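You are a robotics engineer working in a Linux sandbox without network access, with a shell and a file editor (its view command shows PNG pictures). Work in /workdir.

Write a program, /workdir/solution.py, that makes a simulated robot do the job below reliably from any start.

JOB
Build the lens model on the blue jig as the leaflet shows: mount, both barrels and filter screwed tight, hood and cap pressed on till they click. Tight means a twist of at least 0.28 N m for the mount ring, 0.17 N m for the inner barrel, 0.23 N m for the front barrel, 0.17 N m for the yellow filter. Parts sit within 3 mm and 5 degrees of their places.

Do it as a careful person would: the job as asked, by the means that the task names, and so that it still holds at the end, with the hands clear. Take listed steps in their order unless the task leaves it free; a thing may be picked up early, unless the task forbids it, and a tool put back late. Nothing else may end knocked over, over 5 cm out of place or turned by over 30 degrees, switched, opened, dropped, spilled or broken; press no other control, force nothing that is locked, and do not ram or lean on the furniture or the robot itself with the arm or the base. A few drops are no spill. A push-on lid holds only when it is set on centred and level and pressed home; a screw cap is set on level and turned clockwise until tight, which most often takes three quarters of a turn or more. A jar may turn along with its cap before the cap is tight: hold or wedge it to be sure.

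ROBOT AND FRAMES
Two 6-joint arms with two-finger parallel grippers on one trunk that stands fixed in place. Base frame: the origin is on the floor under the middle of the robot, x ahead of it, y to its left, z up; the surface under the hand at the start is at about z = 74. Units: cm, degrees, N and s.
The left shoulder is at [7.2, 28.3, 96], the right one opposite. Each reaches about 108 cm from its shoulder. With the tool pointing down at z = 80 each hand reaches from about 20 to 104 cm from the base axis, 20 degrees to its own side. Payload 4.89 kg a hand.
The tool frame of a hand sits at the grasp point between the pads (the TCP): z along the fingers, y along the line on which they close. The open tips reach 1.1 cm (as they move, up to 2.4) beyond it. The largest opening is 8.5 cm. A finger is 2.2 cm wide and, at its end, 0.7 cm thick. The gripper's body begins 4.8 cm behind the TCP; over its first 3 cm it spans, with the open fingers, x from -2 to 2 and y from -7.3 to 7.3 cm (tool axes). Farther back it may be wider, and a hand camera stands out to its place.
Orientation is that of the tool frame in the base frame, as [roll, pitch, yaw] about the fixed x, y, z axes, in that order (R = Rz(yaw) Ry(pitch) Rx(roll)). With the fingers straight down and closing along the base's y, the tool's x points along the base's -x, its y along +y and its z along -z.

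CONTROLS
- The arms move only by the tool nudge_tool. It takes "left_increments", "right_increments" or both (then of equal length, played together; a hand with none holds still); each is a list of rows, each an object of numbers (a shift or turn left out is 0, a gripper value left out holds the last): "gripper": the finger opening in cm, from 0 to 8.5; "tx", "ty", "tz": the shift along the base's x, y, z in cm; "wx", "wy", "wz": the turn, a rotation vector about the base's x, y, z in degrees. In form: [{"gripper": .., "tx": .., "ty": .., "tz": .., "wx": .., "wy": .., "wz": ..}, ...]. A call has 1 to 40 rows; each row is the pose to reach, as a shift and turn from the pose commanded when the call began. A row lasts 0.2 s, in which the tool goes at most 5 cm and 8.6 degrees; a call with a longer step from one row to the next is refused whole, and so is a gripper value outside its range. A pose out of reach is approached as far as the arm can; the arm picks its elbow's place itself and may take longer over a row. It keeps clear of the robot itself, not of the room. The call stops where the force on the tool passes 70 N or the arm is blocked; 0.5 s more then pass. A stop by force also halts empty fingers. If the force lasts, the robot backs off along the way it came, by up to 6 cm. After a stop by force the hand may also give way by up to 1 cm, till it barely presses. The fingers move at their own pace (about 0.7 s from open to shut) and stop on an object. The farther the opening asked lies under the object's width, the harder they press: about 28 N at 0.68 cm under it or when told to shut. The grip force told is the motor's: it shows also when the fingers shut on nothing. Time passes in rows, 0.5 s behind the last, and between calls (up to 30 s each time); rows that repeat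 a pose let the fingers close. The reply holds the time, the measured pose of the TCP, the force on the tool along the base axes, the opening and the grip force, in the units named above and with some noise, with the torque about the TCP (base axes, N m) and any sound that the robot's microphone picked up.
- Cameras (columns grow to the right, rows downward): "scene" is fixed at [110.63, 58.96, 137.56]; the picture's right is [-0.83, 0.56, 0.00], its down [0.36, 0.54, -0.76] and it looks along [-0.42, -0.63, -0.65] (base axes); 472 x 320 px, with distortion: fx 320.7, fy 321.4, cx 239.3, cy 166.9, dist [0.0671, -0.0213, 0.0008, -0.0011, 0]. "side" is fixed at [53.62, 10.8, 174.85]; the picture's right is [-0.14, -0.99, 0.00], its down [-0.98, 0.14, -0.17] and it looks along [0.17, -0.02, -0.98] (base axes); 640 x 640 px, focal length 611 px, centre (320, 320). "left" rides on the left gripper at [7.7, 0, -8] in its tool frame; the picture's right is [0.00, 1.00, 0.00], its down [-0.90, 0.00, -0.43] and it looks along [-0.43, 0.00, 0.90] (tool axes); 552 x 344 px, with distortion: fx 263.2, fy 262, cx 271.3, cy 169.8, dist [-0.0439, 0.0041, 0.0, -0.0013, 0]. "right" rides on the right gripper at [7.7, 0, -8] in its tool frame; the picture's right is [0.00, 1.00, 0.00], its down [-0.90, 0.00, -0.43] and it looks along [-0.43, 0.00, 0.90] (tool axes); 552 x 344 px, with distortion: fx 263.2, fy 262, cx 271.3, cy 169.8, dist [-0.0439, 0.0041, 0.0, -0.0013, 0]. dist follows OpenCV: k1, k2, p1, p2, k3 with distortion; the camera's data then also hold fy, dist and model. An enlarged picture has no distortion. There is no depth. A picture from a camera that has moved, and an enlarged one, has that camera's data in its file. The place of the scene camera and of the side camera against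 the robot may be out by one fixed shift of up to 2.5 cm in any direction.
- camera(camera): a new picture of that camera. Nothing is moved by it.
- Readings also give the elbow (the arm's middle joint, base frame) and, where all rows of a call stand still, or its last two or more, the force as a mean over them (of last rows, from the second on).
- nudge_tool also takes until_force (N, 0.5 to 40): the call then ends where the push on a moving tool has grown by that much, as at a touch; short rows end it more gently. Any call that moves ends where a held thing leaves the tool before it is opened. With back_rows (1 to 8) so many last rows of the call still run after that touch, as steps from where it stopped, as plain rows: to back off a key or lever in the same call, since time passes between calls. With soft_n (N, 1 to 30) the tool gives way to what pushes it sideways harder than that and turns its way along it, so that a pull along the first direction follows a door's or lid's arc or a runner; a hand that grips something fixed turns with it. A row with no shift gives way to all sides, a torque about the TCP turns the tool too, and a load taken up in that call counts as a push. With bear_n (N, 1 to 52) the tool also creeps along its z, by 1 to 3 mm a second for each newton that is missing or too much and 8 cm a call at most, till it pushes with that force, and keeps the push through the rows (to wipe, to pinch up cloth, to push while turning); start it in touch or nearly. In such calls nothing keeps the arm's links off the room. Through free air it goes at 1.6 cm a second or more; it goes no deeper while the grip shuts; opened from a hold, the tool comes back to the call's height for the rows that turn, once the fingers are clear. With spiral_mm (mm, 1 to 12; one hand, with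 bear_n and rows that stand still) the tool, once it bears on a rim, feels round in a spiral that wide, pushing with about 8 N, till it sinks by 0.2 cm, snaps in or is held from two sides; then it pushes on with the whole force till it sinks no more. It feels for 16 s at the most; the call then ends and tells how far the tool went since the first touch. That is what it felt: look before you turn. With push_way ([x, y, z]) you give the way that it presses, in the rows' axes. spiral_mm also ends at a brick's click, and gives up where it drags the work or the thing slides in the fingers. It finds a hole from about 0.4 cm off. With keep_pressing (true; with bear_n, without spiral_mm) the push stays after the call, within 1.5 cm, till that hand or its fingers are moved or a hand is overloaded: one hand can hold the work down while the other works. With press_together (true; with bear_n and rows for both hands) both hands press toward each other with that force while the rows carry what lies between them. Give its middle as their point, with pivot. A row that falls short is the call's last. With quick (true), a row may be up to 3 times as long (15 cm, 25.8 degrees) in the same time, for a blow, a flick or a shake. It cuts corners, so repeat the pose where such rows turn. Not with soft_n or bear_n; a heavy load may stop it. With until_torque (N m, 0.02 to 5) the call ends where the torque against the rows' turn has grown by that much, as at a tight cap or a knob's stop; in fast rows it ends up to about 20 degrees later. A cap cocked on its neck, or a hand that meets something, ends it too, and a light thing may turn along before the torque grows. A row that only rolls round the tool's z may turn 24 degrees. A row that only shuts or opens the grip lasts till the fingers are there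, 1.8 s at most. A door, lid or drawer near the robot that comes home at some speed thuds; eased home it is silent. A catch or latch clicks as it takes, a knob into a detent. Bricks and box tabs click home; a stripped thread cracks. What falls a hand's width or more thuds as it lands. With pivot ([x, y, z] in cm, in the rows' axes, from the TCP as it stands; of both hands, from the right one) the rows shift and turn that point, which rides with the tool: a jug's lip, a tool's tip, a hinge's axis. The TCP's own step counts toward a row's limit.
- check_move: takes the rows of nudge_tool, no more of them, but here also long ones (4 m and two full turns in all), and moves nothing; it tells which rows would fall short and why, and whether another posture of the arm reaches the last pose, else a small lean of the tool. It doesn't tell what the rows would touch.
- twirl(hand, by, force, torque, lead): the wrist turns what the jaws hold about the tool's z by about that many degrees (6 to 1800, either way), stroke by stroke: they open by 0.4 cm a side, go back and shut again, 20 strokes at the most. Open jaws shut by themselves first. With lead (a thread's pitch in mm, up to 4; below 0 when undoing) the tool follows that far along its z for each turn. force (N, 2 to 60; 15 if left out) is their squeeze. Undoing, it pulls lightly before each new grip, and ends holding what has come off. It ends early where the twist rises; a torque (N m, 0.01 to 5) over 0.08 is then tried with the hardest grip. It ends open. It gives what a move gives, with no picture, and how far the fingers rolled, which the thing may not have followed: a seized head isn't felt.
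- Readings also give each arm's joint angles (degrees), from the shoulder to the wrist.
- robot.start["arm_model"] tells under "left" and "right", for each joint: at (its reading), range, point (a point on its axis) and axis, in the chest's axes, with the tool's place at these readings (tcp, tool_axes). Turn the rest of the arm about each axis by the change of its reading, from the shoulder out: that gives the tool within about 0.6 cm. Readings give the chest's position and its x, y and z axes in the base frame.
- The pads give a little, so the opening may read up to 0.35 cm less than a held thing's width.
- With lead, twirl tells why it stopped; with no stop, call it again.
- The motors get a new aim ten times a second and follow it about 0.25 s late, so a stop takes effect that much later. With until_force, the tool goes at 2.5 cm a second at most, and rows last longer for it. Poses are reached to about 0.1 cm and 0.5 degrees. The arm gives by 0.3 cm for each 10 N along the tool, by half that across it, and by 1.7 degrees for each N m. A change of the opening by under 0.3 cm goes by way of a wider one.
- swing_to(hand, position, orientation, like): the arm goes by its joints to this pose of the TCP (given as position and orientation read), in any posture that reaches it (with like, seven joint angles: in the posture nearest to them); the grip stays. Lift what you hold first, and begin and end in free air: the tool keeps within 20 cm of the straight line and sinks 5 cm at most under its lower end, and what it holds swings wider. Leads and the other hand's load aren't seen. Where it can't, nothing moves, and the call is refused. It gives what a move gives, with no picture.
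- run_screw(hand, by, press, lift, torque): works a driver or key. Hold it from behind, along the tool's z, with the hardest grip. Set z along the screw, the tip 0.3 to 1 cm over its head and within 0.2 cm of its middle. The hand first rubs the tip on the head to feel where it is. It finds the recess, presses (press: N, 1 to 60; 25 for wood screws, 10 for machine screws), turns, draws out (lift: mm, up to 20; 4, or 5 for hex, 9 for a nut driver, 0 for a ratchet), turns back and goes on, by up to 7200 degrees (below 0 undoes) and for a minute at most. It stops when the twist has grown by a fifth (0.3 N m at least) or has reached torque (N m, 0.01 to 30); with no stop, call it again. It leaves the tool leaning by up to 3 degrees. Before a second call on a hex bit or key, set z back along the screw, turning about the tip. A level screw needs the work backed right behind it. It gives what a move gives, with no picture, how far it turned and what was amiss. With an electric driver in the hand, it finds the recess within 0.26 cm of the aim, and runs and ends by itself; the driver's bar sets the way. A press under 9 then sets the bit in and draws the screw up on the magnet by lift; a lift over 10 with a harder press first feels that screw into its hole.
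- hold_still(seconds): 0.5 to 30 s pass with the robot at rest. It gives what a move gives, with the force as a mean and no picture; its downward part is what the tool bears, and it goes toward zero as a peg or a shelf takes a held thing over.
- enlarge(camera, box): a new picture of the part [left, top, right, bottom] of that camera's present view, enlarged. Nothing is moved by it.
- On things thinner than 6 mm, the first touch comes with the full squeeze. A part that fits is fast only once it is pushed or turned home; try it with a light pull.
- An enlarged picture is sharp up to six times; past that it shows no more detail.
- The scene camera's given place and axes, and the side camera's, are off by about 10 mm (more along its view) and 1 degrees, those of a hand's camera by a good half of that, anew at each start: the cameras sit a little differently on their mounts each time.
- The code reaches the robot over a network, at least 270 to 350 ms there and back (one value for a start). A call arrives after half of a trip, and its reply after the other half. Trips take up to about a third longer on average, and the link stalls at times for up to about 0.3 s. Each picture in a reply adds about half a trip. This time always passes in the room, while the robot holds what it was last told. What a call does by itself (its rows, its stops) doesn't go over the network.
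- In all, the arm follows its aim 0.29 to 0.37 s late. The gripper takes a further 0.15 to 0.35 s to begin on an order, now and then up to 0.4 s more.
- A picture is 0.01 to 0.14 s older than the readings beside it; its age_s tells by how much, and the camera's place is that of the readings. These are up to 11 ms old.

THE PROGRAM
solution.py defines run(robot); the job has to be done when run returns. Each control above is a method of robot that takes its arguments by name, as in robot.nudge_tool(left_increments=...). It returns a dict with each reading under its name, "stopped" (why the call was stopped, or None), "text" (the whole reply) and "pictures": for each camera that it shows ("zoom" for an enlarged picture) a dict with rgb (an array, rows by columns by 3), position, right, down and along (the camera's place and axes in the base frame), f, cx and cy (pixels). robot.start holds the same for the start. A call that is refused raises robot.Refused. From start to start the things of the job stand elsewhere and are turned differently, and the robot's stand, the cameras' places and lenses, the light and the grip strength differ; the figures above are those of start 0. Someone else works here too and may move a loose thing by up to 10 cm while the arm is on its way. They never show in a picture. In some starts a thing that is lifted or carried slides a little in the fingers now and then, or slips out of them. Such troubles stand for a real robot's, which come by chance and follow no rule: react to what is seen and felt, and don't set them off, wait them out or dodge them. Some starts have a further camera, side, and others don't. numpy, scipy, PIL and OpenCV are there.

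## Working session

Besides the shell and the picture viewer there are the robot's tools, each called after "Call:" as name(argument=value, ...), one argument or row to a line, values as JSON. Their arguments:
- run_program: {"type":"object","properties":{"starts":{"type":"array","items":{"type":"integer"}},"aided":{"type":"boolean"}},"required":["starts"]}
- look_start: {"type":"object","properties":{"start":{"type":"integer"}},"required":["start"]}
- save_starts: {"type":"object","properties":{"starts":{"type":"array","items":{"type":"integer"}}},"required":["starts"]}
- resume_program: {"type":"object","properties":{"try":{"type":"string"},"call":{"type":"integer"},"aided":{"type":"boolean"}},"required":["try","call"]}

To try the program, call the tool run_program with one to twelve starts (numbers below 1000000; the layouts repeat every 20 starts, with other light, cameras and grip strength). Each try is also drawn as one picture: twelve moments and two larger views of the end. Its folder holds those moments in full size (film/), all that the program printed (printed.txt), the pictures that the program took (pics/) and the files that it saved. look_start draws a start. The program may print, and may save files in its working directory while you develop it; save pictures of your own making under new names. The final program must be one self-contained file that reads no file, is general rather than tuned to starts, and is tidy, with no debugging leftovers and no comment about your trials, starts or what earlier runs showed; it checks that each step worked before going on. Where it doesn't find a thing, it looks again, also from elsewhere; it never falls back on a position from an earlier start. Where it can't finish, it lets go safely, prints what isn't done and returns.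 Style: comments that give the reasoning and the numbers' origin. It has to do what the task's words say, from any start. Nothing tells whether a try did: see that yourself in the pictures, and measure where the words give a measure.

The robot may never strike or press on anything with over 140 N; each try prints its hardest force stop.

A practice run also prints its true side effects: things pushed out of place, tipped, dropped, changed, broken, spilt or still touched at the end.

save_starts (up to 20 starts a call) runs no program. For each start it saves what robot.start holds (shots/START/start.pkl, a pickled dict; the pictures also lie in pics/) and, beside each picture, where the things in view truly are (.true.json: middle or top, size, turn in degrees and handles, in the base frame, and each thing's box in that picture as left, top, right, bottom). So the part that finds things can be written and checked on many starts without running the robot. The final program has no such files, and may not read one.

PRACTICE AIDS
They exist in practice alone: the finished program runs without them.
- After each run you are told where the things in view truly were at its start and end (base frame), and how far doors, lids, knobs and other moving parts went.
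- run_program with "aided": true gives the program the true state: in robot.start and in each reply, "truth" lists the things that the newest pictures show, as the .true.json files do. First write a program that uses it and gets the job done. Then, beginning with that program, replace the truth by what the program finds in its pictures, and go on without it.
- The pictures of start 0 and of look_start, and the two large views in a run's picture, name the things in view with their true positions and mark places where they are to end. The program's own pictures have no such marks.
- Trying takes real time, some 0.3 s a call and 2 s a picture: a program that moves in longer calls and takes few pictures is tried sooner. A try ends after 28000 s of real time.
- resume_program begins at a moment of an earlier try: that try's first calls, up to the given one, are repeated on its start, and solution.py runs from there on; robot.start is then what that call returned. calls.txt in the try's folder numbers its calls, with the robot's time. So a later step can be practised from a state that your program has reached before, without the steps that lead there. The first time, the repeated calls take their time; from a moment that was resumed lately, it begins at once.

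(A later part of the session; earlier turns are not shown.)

View /workdir/runs/034_start129/film.png

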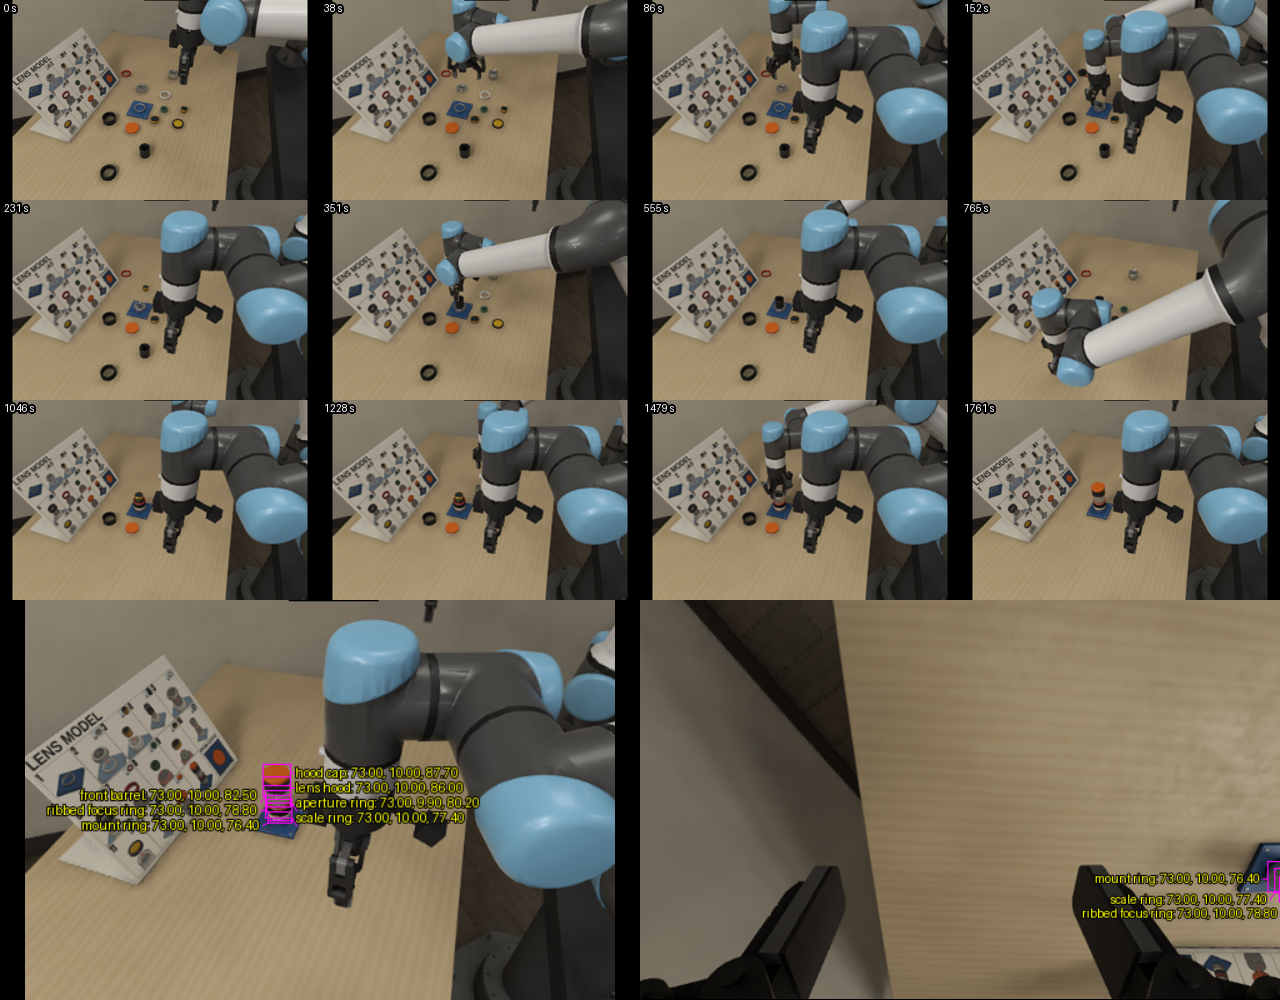

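Call:
run_program(
  starts=[136,137,138,139,140,141,142,143,144,145,146,147],
)

```text
start 136: the program ran to its end; ended at 1180 s after 417 calls; force stops 0; side effects: none; picture: runs/035_start136/film.png
truly, at the start (base frame, cm): small lens cell middle [66.4, -28.1, 75.1], turned 121.0 degrees; scale ring middle [58.4, 7.1, 74.5], turned -24.0 degrees; ribbed focus ring middle [44.6, 25.3, 74.9], turned -60.0 degrees; aperture ring middle [77.2, -27.3, 74.5], turned 59.0 degrees; iris unit middle [53.5, 20.4, 74.8], turned 168.0 degrees; large lens cell middle [70.1, 30.3, 74.8], turned 35.0 degrees; mount ring middle [64.8, 16.9, 74.9], turned 99.0 degrees; inner barrel middle [81.0, -6.6, 76.2], turned 19.0 degrees; front barrel middle [52.7, -8.0, 75.7], turned -128.0 degrees; yellow filter middle [69.2, -20.1, 74.6], turned -172.0 degrees; lens hood middle [84.4, 30.4, 75.4], turned -35.0 degrees; hood cap middle [77.4, 13.7, 74.7], turned -2.0 degrees; leaflet middle [96.8, -9.8, 87.3], turned -91.0 degrees
truly, at the end (base frame, cm): small lens cell middle [68.1, 0.0, 77.6], turned 121.0 degrees; scale ring middle [68.0, 0.0, 77.4], turned -24.0 degrees; ribbed focus ring middle [68.0, 0.0, 78.8], turned -61.0 degrees; aperture ring middle [68.0, 0.0, 80.2], turned 57.0 degrees; iris unit middle [68.0, 0.0, 81.5], turned 147.0 degrees; large lens cell middle [68.1, 0.1, 82.7], turned -29.0 degrees; mount ring middle [68.0, 0.0, 76.4], turned 9.0 degrees; inner barrel middle [68.0, 0.0, 79.1], turned 19.0 degrees; front barrel middle [68.0, 0.0, 82.5], turned 127.0 degrees; yellow filter middle [68.0, 0.0, 84.5], turned 179.0 degrees; lens hood middle [68.0, 0.0, 86.0], turned -35.0 degrees; hood cap middle [68.0, 0.0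, 87.7], turned -2.0 degrees

start 137: the program ran to its end; ended at 991 s after 342 calls; force stops 0; side effects: none; picture: runs/035_start137/film.png
truly, at the start (base frame, cm): small lens cell middle [90.1, -2.8, 75.1], turned 110.0 degrees; scale ring middle [85.0, -28.1, 74.5], turned 161.0 degrees; ribbed focus ring middle [55.5, 4.8, 74.9], turned 93.0 degrees; aperture ring middle [73.6, -25.5, 74.5], turned 127.0 degrees; iris unit middle [68.8, 15.0, 74.8], turned 41.0 degrees; large lens cell middle [63.9, 6.4, 74.8], turned -168.0 degrees; mount ring middle [89.3, 24.0, 74.9], turned -130.0 degrees; inner barrel middle [89.3, 12.9, 76.2], turned -46.0 degrees; front barrel middle [71.5, -8.6, 75.7], turned 102.0 degrees; yellow filter middle [56.2, -10.4, 74.6], turned 27.0 degrees; lens hood middle [76.6, 28.5, 75.4], turned -153.0 degrees; hood cap middle [83.3, -11.7, 74.7], turned -42.0 degrees
truly, at the end (base frame, cm): small lens cell middle [78.0, 4.9, 77.6], turned 111.0 degrees; scale ring middle [78.0, 5.0, 77.4], turned 161.0 degrees; ribbed focus ring middle [78.0, 5.0, 78.8], turned 93.0 degrees; aperture ring middle [78.0, 5.0, 80.2], turned 126.0 degrees; iris unit middle [78.0, 5.0, 81.5], turned 14.0 degrees; large lens cell middle [78.0, 5.0, 82.7], turned 108.0 degrees; mount ring middle [78.0, 5.0, 76.4], turned 141.0 degrees; inner barrel middle [78.0, 5.0, 79.2], turned -46.0 degrees; front barrel middle [78.0, 5.0, 82.5], turned -30.0 degrees; yellow filter middle [78.0, 5.0, 84.5], turned -35.0 degrees; lens hood middle [78.0, 5.0, 86.0], turned -153.0 degrees; hood cap middle [78.0, 5.0, 87.7], turned -42.0 degrees

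start 138: the program ran to its end; ended at 1114 s after 392 calls; force stops 0; side effects: none; picture: runs/035_start138/film.png
truly, at the start (base frame, cm): small lens cell middle [69.8, -18.5, 75.1], turned -71.0 degrees; scale ring middle [73.3, 12.7, 74.5], turned 134.0 degrees; ribbed focus ring middle [93.5, -0.7, 74.9], turned 75.0 degrees; aperture ring middle [102.8, -28.0, 74.5], turned -144.0 degrees; iris unit middle [65.4, 15.5, 74.8], turned -45.0 degrees; large lens cell middle [89.3, -15.2, 74.8], turned -166.0 degrees; mount ring middle [67.8, -4.6, 74.9], turned 161.0 degrees; inner barrel middle [93.1, 33.6, 76.2], turned -131.0 degrees; front barrel middle [76.4, -15.3, 75.7], turned -168.0 degrees; yellow filter middle [91.4, -29.9, 74.6], turned 131.0 degrees; lens hood middle [85.2, 22.6, 75.4], turned 20.0 degrees; hood cap middle [86.9, 10.3, 74.7], turned -26.0 degrees
truly, at the end (base frame, cm): small lens cell middle [83.0, 0.0, 77.6], turned -71.0 degrees; scale ring middle [83.0, 0.0, 77.4], turned 133.0 degrees; ribbed focus ring middle [83.0, 0.0, 78.8], turned 94.0 degrees; aperture ring middle [83.0, 0.0, 80.2], turned -126.0 degrees; iris unit middle [83.0, 0.0, 81.5], turned -72.0 degrees; large lens cell middle [83.0, 0.1, 82.7], turned 116.0 degrees; mount ring middle [83.0, 0.0, 76.4], turned 71.0 degrees; inner barrel middle [83.0, 0.0, 79.2], turned -131.0 degrees; front barrel middle [83.0, 0.0, 82.5], turned 65.0 degrees; yellow filter middle [83.0, 0.0, 84.5], turned 118.0 degrees; lens hood middle [83.0, 0.0, 86.0], turned 20.0 degrees; hood cap middle [83.0, 0.0, 87.7], turned -25.0 degrees

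start 139: the program ran to its end; ended at 1129 s after 382 calls; force stops 0; side effects: none; picture: runs/035_start139/film.png
truly, at the start (base frame, cm): small lens cell middle [71.3, 5.1, 75.1], turned -83.0 degrees; scale ring middle [66.8, -13.9, 74.5], turned 49.0 degrees; ribbed focus ring middle [86.6, 13.6, 74.9], turned -144.0 degrees; aperture ring middle [79.3, -26.5, 74.5], turned -38.0 degrees; iris unit middle [79.1, 12.4, 74.8], turned -74.0 degrees; large lens cell middle [88.1, -6.9, 74.8], turned 130.0 degrees; mount ring middle [68.4, 19.2, 74.9], turned 46.0 degrees; inner barrel middle [61.1, 29.1, 76.2], turned -171.0 degrees; front barrel middle [75.3, -6.1, 75.7], turned 3.0 degrees; yellow filter middle [59.2, 8.7, 74.6], turned -134.0 degrees; lens hood middle [81.2, 28.7, 75.4], turned -23.0 degrees; hood cap middle [57.6, -19.7, 74.7], turned 59.0 degrees
truly, at the end (base frame, cm): small lens cell middle [78.0, 5.0, 77.6], turned -83.0 degrees; scale ring middle [78.0, 5.0, 77.4], turned 49.0 degrees; ribbed focus ring middle [78.0, 5.0, 78.8], turned -146.0 degrees; aperture ring middle [78.0, 5.0, 80.2], turned -39.0 degrees; iris unit middle [78.0, 5.0, 81.5], turned -102.0 degrees; large lens cell middle [78.0, 5.0, 82.7], turned 53.0 degrees; mount ring middle [78.0, 5.0, 76.4], turned -44.0 degrees; inner barrel middle [78.0, 5.0, 79.2], turned -171.0 degrees; front barrel middle [78.0, 5.0, 82.5], turned -113.0 degrees; yellow filter middle [78.0, 5.0, 84.5], turned -145.0 degrees; lens hood middle [78.0, 5.0, 86.0], turned -23.0 degrees; hood cap middle [78.0, 5.0, 87.7], turned 59.0 degrees

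start 140: the program ran to its end; ended at 1111 s after 384 calls; force stops 0; side effects: none; picture: runs/035_start140/film.png
truly, at the start (base frame, cm): small lens cell middle [87.2, -22.6, 75.1], turned -130.0 degrees; scale ring middle [90.6, 9.2, 74.5], turned 117.0 degrees; ribbed focus ring middle [74.8, 19.0, 74.9], turned -31.0 degrees; aperture ring middle [79.4, -17.3, 74.5], turned 56.0 degrees; iris unit middle [72.8, -4.1, 74.8], turned 110.0 degrees; large lens cell middle [66.3, -7.3, 74.8], turned 44.0 degrees; mount ring middle [84.7, 37.7, 74.9], turned 101.0 degrees; inner barrel middle [92.6, 19.8, 76.2], turned -64.0 degrees; front barrel middle [90.6, -7.0, 75.7], turned 125.0 degrees; yellow filter middle [57.0, -8.0, 74.6], turned -86.0 degrees; lens hood middle [74.3, 39.7, 75.4], turned 100.0 degrees; hood cap middle [66.7, 5.1, 74.7], turned -96.0 degrees
truly, at the end (base frame, cm): scale ring middle [78.1, 5.0, 77.4], turned 116.0 degrees; ribbed focus ring middle [78.0, 5.0, 78.8], turned -32.0 degrees; aperture ring middle [78.0, 5.0, 80.2], turned 54.0 degrees; iris unit middle [78.0, 5.0, 81.5], turned 84.0 degrees; large lens cell middle [77.9, 5.0, 82.7], turned -30.0 degrees; mount ring middle [78.0, 5.0, 76.4], turned 10.0 degrees; inner barrel middle [78.0, 5.0, 79.2], turned -64.0 degrees; front barrel middle [78.0, 5.0, 82.5], turned 7.0 degrees; yellow filter middle [78.0, 5.0, 84.5], turned -97.0 degrees; lens hood middle [78.0, 5.0, 86.0], turned 100.0 degrees; hood cap middle [78.0, 5.0, 87.7], turned -96.0 degrees

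start 141: the program ran to its end; ended at 908 s after 321 calls; force stops 0; side effects: none; picture: runs/035_start141/film.png
truly, at the start (base frame, cm): small lens cell middle [64.5, -0.1, 75.1], turned -135.0 degrees; scale ring middle [75.0, -2.5, 74.5], turned -174.0 degrees; ribbed focus ring middle [83.8, 20.5, 74.9], turned 74.0 degrees; aperture ring middle [52.5, 2.9, 74.5], turned -143.0 degrees; iris unit middle [63.1, 19.5, 74.8], turned -155.0 degrees; large lens cell middle [79.1, 31.0, 74.8], turned -127.0 degrees; mount ring middle [59.5, 27.1, 74.9], turned -60.0 degrees; inner barrel middle [88.0, 35.6, 76.2], turned 161.0 degrees; front barrel middle [70.6, -11.4, 75.7], turned 7.0 degrees; yellow filter middle [63.4, 12.2, 74.6], turned -8.0 degrees; lens hood middle [69.2, 29.0, 75.4], turned -67.0 degrees; hood cap middle [86.2, 11.5, 74.7], turned -26.0 degrees
truly, at the end (base frame, cm): small lens cell middle [73.0, 15.0, 77.6], turned -135.0 degrees; scale ring middle [73.0, 15.0, 77.4], turned -174.0 degrees; ribbed focus ring middle [73.0, 15.0, 78.8], turned 73.0 degrees; aperture ring middle [73.0, 15.0, 80.2], turned -143.0 degrees; iris unit middle [73.0, 15.0, 81.5], turned 178.0 degrees; large lens cell middle [73.0, 14.9, 82.7], turned 161.0 degrees; mount ring middle [73.0, 15.0, 76.4], turned -150.0 degrees; inner barrel middle [73.0, 15.0, 79.2], turned 161.0 degrees; front barrel middle [73.0, 15.0, 82.5], turned -124.0 degrees; yellow filter middle [73.0, 15.0, 84.5], turned -17.0 degrees; lens hood middle [73.0, 15.0, 86.0], turned -67.0 degrees; hood cap middle [73.0, 15.0, 87.7], turned -26.0 degrees

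start 142: the program ran to its end; ended at 1460 s after 521 calls; force stops 0; side effects: none; picture: runs/035_start142/film.png
truly, at the start (base frame, cm): small lens cell middle [85.9, -9.1, 75.1], turned -82.0 degrees; scale ring middle [73.0, -7.9, 74.5], turned 66.0 degrees; ribbed focus ring middle [63.8, 39.4, 74.9], turned -129.0 degrees; aperture ring middle [63.4, -23.6, 74.5], turned 168.0 degrees; iris unit middle [63.3, 28.8, 74.8], turned 39.0 degrees; large lens cell middle [74.8, 24.3, 74.8], turned 80.0 degrees; mount ring middle [80.1, 0.8, 74.9], turned 108.0 degrees; inner barrel middle [85.8, 32.1, 76.2], turned 91.0 degrees; front barrel middle [85.3, -18.8, 75.7], turned -56.0 degrees; yellow filter middle [56.7, -11.4, 74.6], turned -144.0 degrees; lens hood middle [83.0, 43.6, 75.4], turned 55.0 degrees; hood cap middle [55.2, 19.0, 74.7], turned -125.0 degrees
truly, at the end (base frame, cm): small lens cell middle [73.0, 10.0, 77.6], turned -81.0 degrees; scale ring middle [73.0, 10.0, 77.4], turned 64.0 degrees; ribbed focus ring middle [73.0, 10.0, 78.8], turned -130.0 degrees; aperture ring middle [73.0, 10.0, 80.2], turned 168.0 degrees; iris unit middle [73.0, 10.0, 81.5], turned 13.0 degrees; large lens cell middle [73.0, 10.0, 82.7], turned 7.0 degrees; mount ring middle [73.0, 10.0, 76.4], turned 18.0 degrees; inner barrel middle [73.0, 10.0, 79.2], turned 91.0 degrees; front barrel middle [73.0, 10.0, 82.5], turned -163.0 degrees; lens hood middle [73.0, 10.0, 86.0], turned 56.0 degrees; hood cap middle [73.0, 10.0, 87.7], turned -125.0 degrees
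the aperture ring has shifted in the fingers
the left hand did not get through (stopped in row 7 (left hand): the held thing left the tool; the commanded pose is now the measured one)
the right hand did not get through (stopped in row 7 (right hand): the held thing left the tool; the commanded pose is now the measured one)
the front barrel does not stand as it should; setting it upright

start 143: the program ran to its end; ended at 1361 s after 508 calls; force stops 0; side effects: none; picture: runs/035_start143/film.png
truly, at the start (base frame, cm): small lens cell middle [87.4, 4.9, 75.1], turned 53.0 degrees; scale ring middle [75.7, -2.7, 74.5], turned -13.0 degrees; ribbed focus ring middle [56.1, 32.4, 74.9], turned 100.0 degrees; aperture ring middle [62.6, 9.4, 74.5], turned -168.0 degrees; iris unit middle [74.7, 34.0, 74.8], turned -73.0 degrees; large lens cell middle [67.0, 21.2, 74.8], turned 119.0 degrees; mount ring middle [75.2, 22.6, 74.9], turned -55.0 degrees; inner barrel middle [82.8, 44.2, 76.2], turned 56.0 degrees; front barrel middle [79.5, -15.8, 75.7], turned 140.0 degrees; yellow filter middle [66.5, 0.7, 74.6], turned 134.0 degrees; lens hood middle [105.7, 33.1, 75.4], turned 60.0 degrees; hood cap middle [88.0, 19.7, 74.7], turned -165.0 degrees
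truly, at the end (base frame, cm): small lens cell middle [78.0, 10.0, 77.6], turned 53.0 degrees; scale ring middle [78.0, 10.0, 77.4], turned -14.0 degrees; ribbed focus ring middle [78.1, 10.0, 78.8], turned 98.0 degrees; aperture ring middle [78.0, 10.0, 80.2], turned -170.0 degrees; iris unit middle [78.0, 10.0, 81.5], turned -101.0 degrees; large lens cell middle [78.0, 10.0, 82.7], turned 54.0 degrees; mount ring middle [78.0, 10.0, 76.4], turned -145.0 degrees; inner barrel middle [78.0, 10.0, 79.1], turned 56.0 degrees; front barrel middle [78.0, 10.0, 82.5], turned 31.0 degrees; yellow filter middle [78.0, 10.0, 84.5], turned 116.0 degrees; lens hood middle [78.0, 10.0, 86.0], turned 54.0 degrees; hood cap middle [78.0, 10.0, 87.7], turned -166.0 degrees

start 144: the program ran to its end; ended at 1370 s after 507 calls; force stops 0; side effects: none; picture: runs/035_start144/film.png
truly, at the start (base frame, cm): small lens cell middle [73.0, 15.9, 75.1], turned 67.0 degrees; scale ring middle [96.7, 7.0, 74.5], turned -156.0 degrees; ribbed focus ring middle [65.7, 19.1, 74.9], turned 148.0 degrees; aperture ring middle [87.4, -23.1, 74.5], turned 60.0 degrees; iris unit middle [74.8, 34.6, 74.8], turned 80.0 degrees; large lens cell middle [77.9, 24.0, 74.8], turned 115.0 degrees; mount ring middle [92.9, 17.8, 74.9], turned -11.0 degrees; inner barrel middle [92.9, 32.3, 76.2], turned 35.0 degrees; front barrel middle [92.8, -2.6, 75.7], turned -82.0 degrees; yellow filter middle [62.8, 10.2, 74.6], turned -49.0 degrees; lens hood middle [83.3, 33.9, 75.4], turned 50.0 degrees; hood cap middle [73.6, -2.5, 74.7], turned 115.0 degrees
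truly, at the end (base frame, cm): small lens cell middle [83.0, 10.0, 77.6], turned 68.0 degrees; scale ring middle [83.0, 10.0, 77.4], turned -155.0 degrees; ribbed focus ring middle [82.9, 10.0, 78.8], turned 151.0 degrees; aperture ring middle [83.0, 9.9, 80.2], turned 59.0 degrees; iris unit middle [83.0, 10.0, 81.5], turned 50.0 degrees; large lens cell middle [83.0, 10.0, 82.7], turned 33.0 degrees; mount ring middle [83.0, 10.0, 76.4], turned -100.0 degrees; inner barrel middle [83.0, 10.0, 79.2], turned 35.0 degrees; front barrel middle [83.0, 10.0, 82.5], turned 151.0 degrees; yellow filter middle [83.0, 10.0, 84.5], turned -57.0 degrees; lens hood middle [83.0, 10.0, 86.0], turned 50.0 degrees; hood cap middle [83.0, 10.0, 87.7], turned 115.0 degrees
the small lens cell has shifted in the fingers
the left hand did not get through (stopped in row 20 (left hand): the held thing left the tool; the commanded pose is now the measured one)
the left hand did not get through (stopped in row 2 (left hand): the held thing left the tool; the commanded pose is now the measured one)

start 145: the program ran to its end; ended at 1170 s after 414 calls; force stops 0; side effects: none; picture: runs/035_start145/film.png
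truly, at the start (base frame, cm): small lens cell middle [83.3, 8.0, 75.1], turned 132.0 degrees; scale ring middle [80.0, 29.2, 74.5], turned -87.0 degrees; ribbed focus ring middle [83.3, -1.8, 74.9], turned 23.0 degrees; aperture ring middle [83.5, -11.3, 74.5], turned -30.0 degrees; iris unit middle [90.9, 26.8, 74.8], turned 49.0 degrees; large lens cell middle [100.8, 33.2, 74.8], turned 128.0 degrees; mount ring middle [75.5, 14.1, 74.9], turned -147.0 degrees; inner barrel middle [99.0, 11.7, 76.2], turned -88.0 degrees; front barrel middle [95.6, -0.1, 75.7], turned 7.0 degrees; yellow filter middle [64.3, -4.7, 74.6], turned -50.0 degrees; lens hood middle [89.8, 37.0, 75.4], turned 118.0 degrees; hood cap middle [92.3, -19.6, 74.7], turned -170.0 degrees
truly, at the end (base frame, cm): small lens cell middle [88.0, 15.0, 77.6], turned 134.0 degrees; scale ring middle [88.0, 14.9, 77.4], turned -88.0 degrees; ribbed focus ring middle [88.0, 15.0, 78.8], turned 22.0 degrees; aperture ring middle [88.0, 15.0, 80.2], turned -32.0 degrees; iris unit middle [88.0, 15.0, 81.5], turned 17.0 degrees; large lens cell middle [88.0, 15.0, 82.7], turned 38.0 degrees; mount ring middle [88.0, 15.0, 76.4], turned 123.0 degrees; inner barrel middle [88.0, 15.0, 79.2], turned -86.0 degrees; front barrel middle [88.0, 15.0, 82.5], turned -131.0 degrees; yellow filter middle [88.0, 15.0, 84.5], turned -70.0 degrees; lens hood middle [88.0, 15.0, 86.0], turned 118.0 degrees; hood cap middle [88.0, 15.0, 87.7], turned -173.0 degrees

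start 146: the program ran to its end; ended at 1314 s after 487 calls; force stops 0; side effects: none; picture: runs/035_start146/film.png
truly, at the start (base frame, cm): small lens cell middle [82.1, -10.2, 75.1], turned -119.0 degrees; scale ring middle [66.7, 19.7, 74.5], turned 97.0 degrees; ribbed focus ring middle [81.6, 32.7, 74.9], turned -120.0 degrees; aperture ring middle [71.0, 6.4, 74.5], turned -140.0 degrees; iris unit middle [90.9, 33.6, 74.8], turned 105.0 degrees; large lens cell middle [78.7, 25.0, 74.8], turned 158.0 degrees; mount ring middle [65.6, 38.0, 74.9], turned -55.0 degrees; inner barrel middle [94.8, 46.3, 76.2], turned 65.0 degrees; front barrel middle [93.1, 10.8, 75.7], turned 162.0 degrees; yellow filter middle [67.8, -10.0, 74.6], turned 107.0 degrees; lens hood middle [77.4, 46.2, 75.4], turned 177.0 degrees; hood cap middle [95.8, -4.1, 74.7], turned 39.0 degrees
truly, at the end (base frame, cm): small lens cell middle [83.0, 15.0, 77.6], turned -120.0 degrees; scale ring middle [83.0, 15.0, 77.4], turned 97.0 degrees; ribbed focus ring middle [83.0, 14.9, 78.8], turned -121.0 degrees; aperture ring middle [83.0, 15.0, 80.2], turned -142.0 degrees; iris unit middle [83.0, 15.0, 81.5], turned 81.0 degrees; large lens cell middle [83.0, 15.0, 82.7], turned 95.0 degrees; mount ring middle [83.0, 15.0, 76.4], turned -145.0 degrees; inner barrel middle [83.0, 15.0, 79.1], turned 65.0 degrees; front barrel middle [83.0, 15.0, 82.5], turned 56.0 degrees; yellow filter middle [83.0, 15.0, 84.5], turned 98.0 degrees; lens hood middle [83.0, 15.0, 86.0], turned 178.0 degrees; hood cap middle [83.0, 15.0, 87.7], turned 38.0 degrees

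start 147: the program ran to its end; ended at 1384 s after 529 calls; force stops 0; side effects: none; picture: runs/035_start147/film.png
truly, at the start (base frame, cm): small lens cell middle [82.2, 20.5, 75.1], turned 180.0 degrees; scale ring middle [70.5, 10.0, 74.5], turned 147.0 degrees; ribbed focus ring middle [91.5, 18.1, 74.9], turned -123.0 degrees; aperture ring middle [83.9, -7.0, 74.5], turned -157.0 degrees; iris unit middle [93.6, 26.9, 74.8], turned 96.0 degrees; large lens cell middle [69.8, 20.5, 74.8], turned 42.0 degrees; mount ring middle [106.9, 34.0, 74.9], turned 151.0 degrees; inner barrel middle [86.8, 35.8, 76.2], turned -144.0 degrees; front barrel middle [74.3, -19.2, 75.7], turned 8.0 degrees; yellow filter middle [83.9, -18.1, 74.6], turned -9.0 degrees; lens hood middle [72.0, 30.7, 75.4], turned -170.0 degrees; hood cap middle [95.1, 0.5, 74.7], turned 176.0 degrees
truly, at the end (base frame, cm): small lens cell middle [83.0, 9.9, 77.6], turned 180.0 degrees; scale ring middle [83.0, 9.9, 77.4], turned 146.0 degrees; ribbed focus ring middle [83.0, 10.0, 78.8], turned -124.0 degrees; aperture ring middle [83.0, 10.0, 80.2], turned -169.0 degrees; iris unit middle [83.0, 10.0, 81.5], turned 65.0 degrees; large lens cell middle [83.0, 10.0, 82.7], turned -44.0 degrees; mount ring middle [83.0, 10.0, 76.4], turned 39.0 degrees; inner barrel middle [83.0, 10.0, 79.2], turned -144.0 degrees; front barrel middle [83.0, 10.0, 82.5], turned -127.0 degrees; yellow filter middle [83.0, 10.0, 84.5], turned -31.0 degrees; lens hood middle [83.0, 10.0, 86.0], turned -168.0 degrees; hood cap middle [83.0, 10.0, 87.7], turned 177.0 degrees
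the right hand did not get through (stopped in row 7 (right hand): the held thing left the tool; the commanded pose is now the measured one)
the left hand did not get through (stopped in row 10 (left hand): the held thing left the tool; the commanded pose is now the measured one)
the lens hood has shifted in the fingers
```

```bash
cd /workdir && python3 - <<'E'
import cv2, glob, numpy as np, os
def sheet(files, out, cols=6):
    ims=[]
    for f in files:
        im=cv2.resize(cv2.imread(f),(300,187))
        cv2.putText(im,os.path.basename(f)[:3],(4,16),0,0.55,(0,255,255),2)
        ims.append(im)
    while len(ims)%cols: ims.append(np.zeros_like(ims[0]))
    cv2.imwrite(out,np.vstack([np.hstack(ims[i:i+cols]) for i in range(0,len(ims),cols)]))
z=sorted(glob.glob('runs/035_start140/pics/*zoom.png')); print(len(z)); sheet(z[12:30],'work/c140.png')
z=sorted(glob.glob('runs/035_start142/pics/*zoom.png')); print(len(z)); sheet(z[-18:],'work/c142.png')
E
```

```text
60
89
```

View /workdir/work/c140.png

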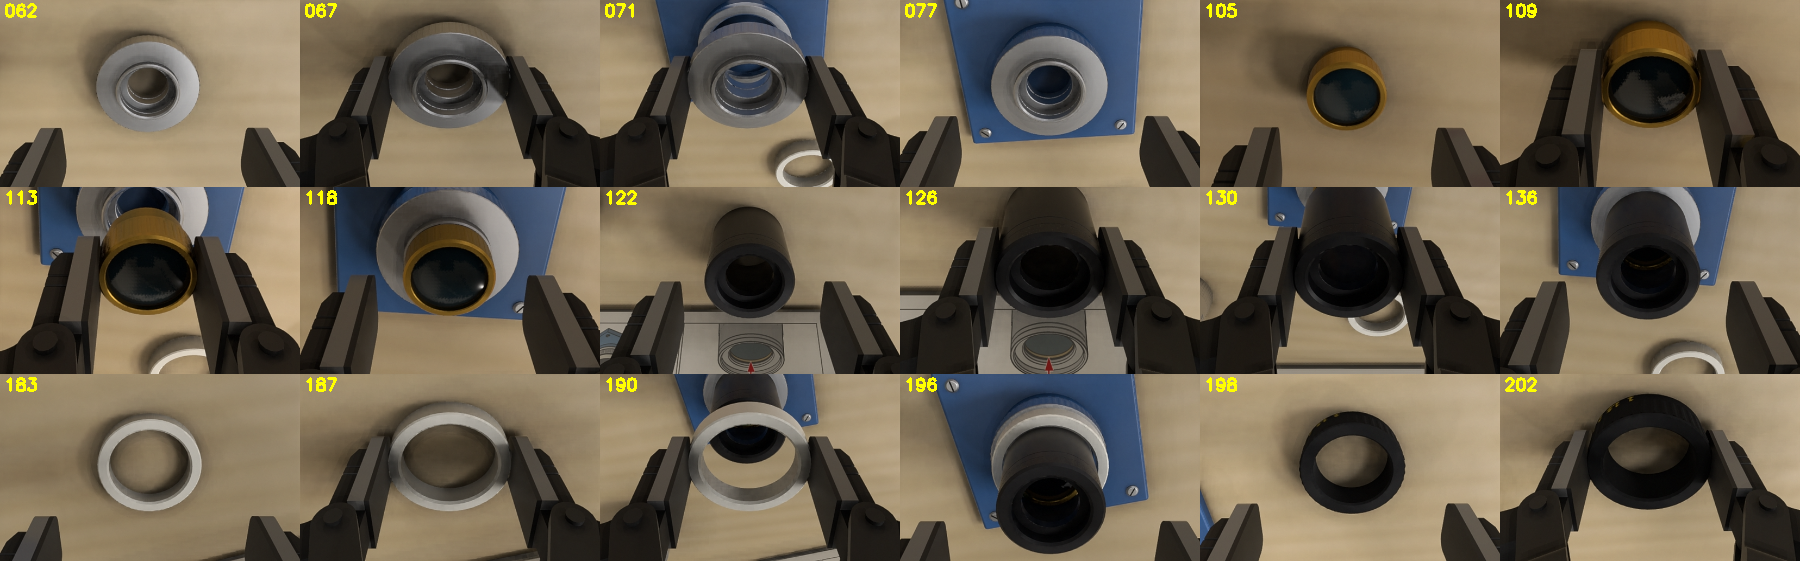

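View /workdir/work/c142.png

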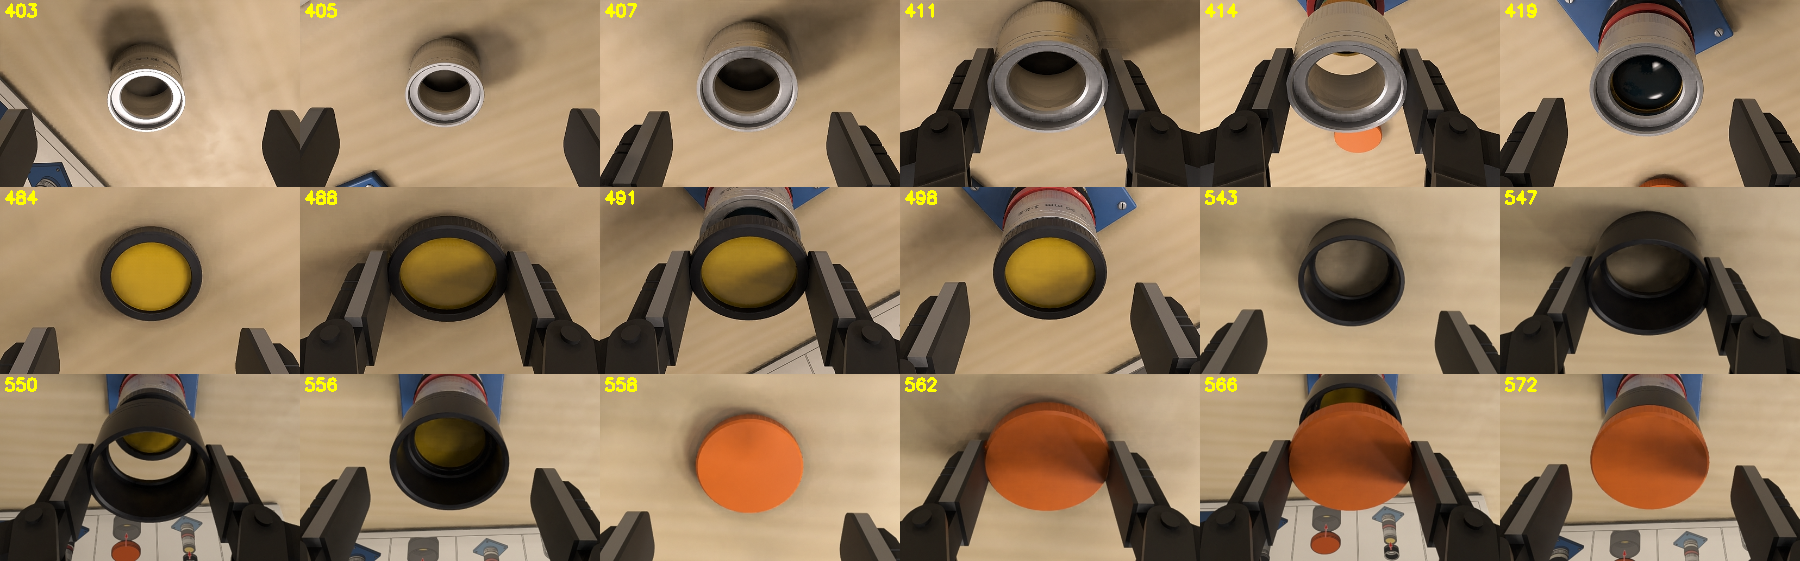

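```bash
cd /workdir && md5sum solution.py runs/034_start124/solution.py runs/035_start147/solution.py; for k in "left the tool" "has shifted" "fingers missed" "setting it upright" "Giving up" "does not screw" "does not click"; do echo "$k: $(cat runs/03[45]_*/printed.txt | grep -c "$k") in $(grep -l "$k" runs/03[45]_*/printed.txt | wc -l) tries"; done
```

```text
7bc446dfd347e94f2c26ad0273bedd18  solution.py
7bc446dfd347e94f2c26ad0273bedd18  runs/034_start124/solution.py
7bc446dfd347e94f2c26ad0273bedd18  runs/035_start147/solution.py
left the tool: 9 in 4 tries
has shifted: 7 in 5 tries
fingers missed: 2 in 2 tries
setting it upright: 3 in 2 tries
Giving up: 0 in 0 tries
does not screw: 0 in 0 tries
does not click: 0 in 0 tries
```

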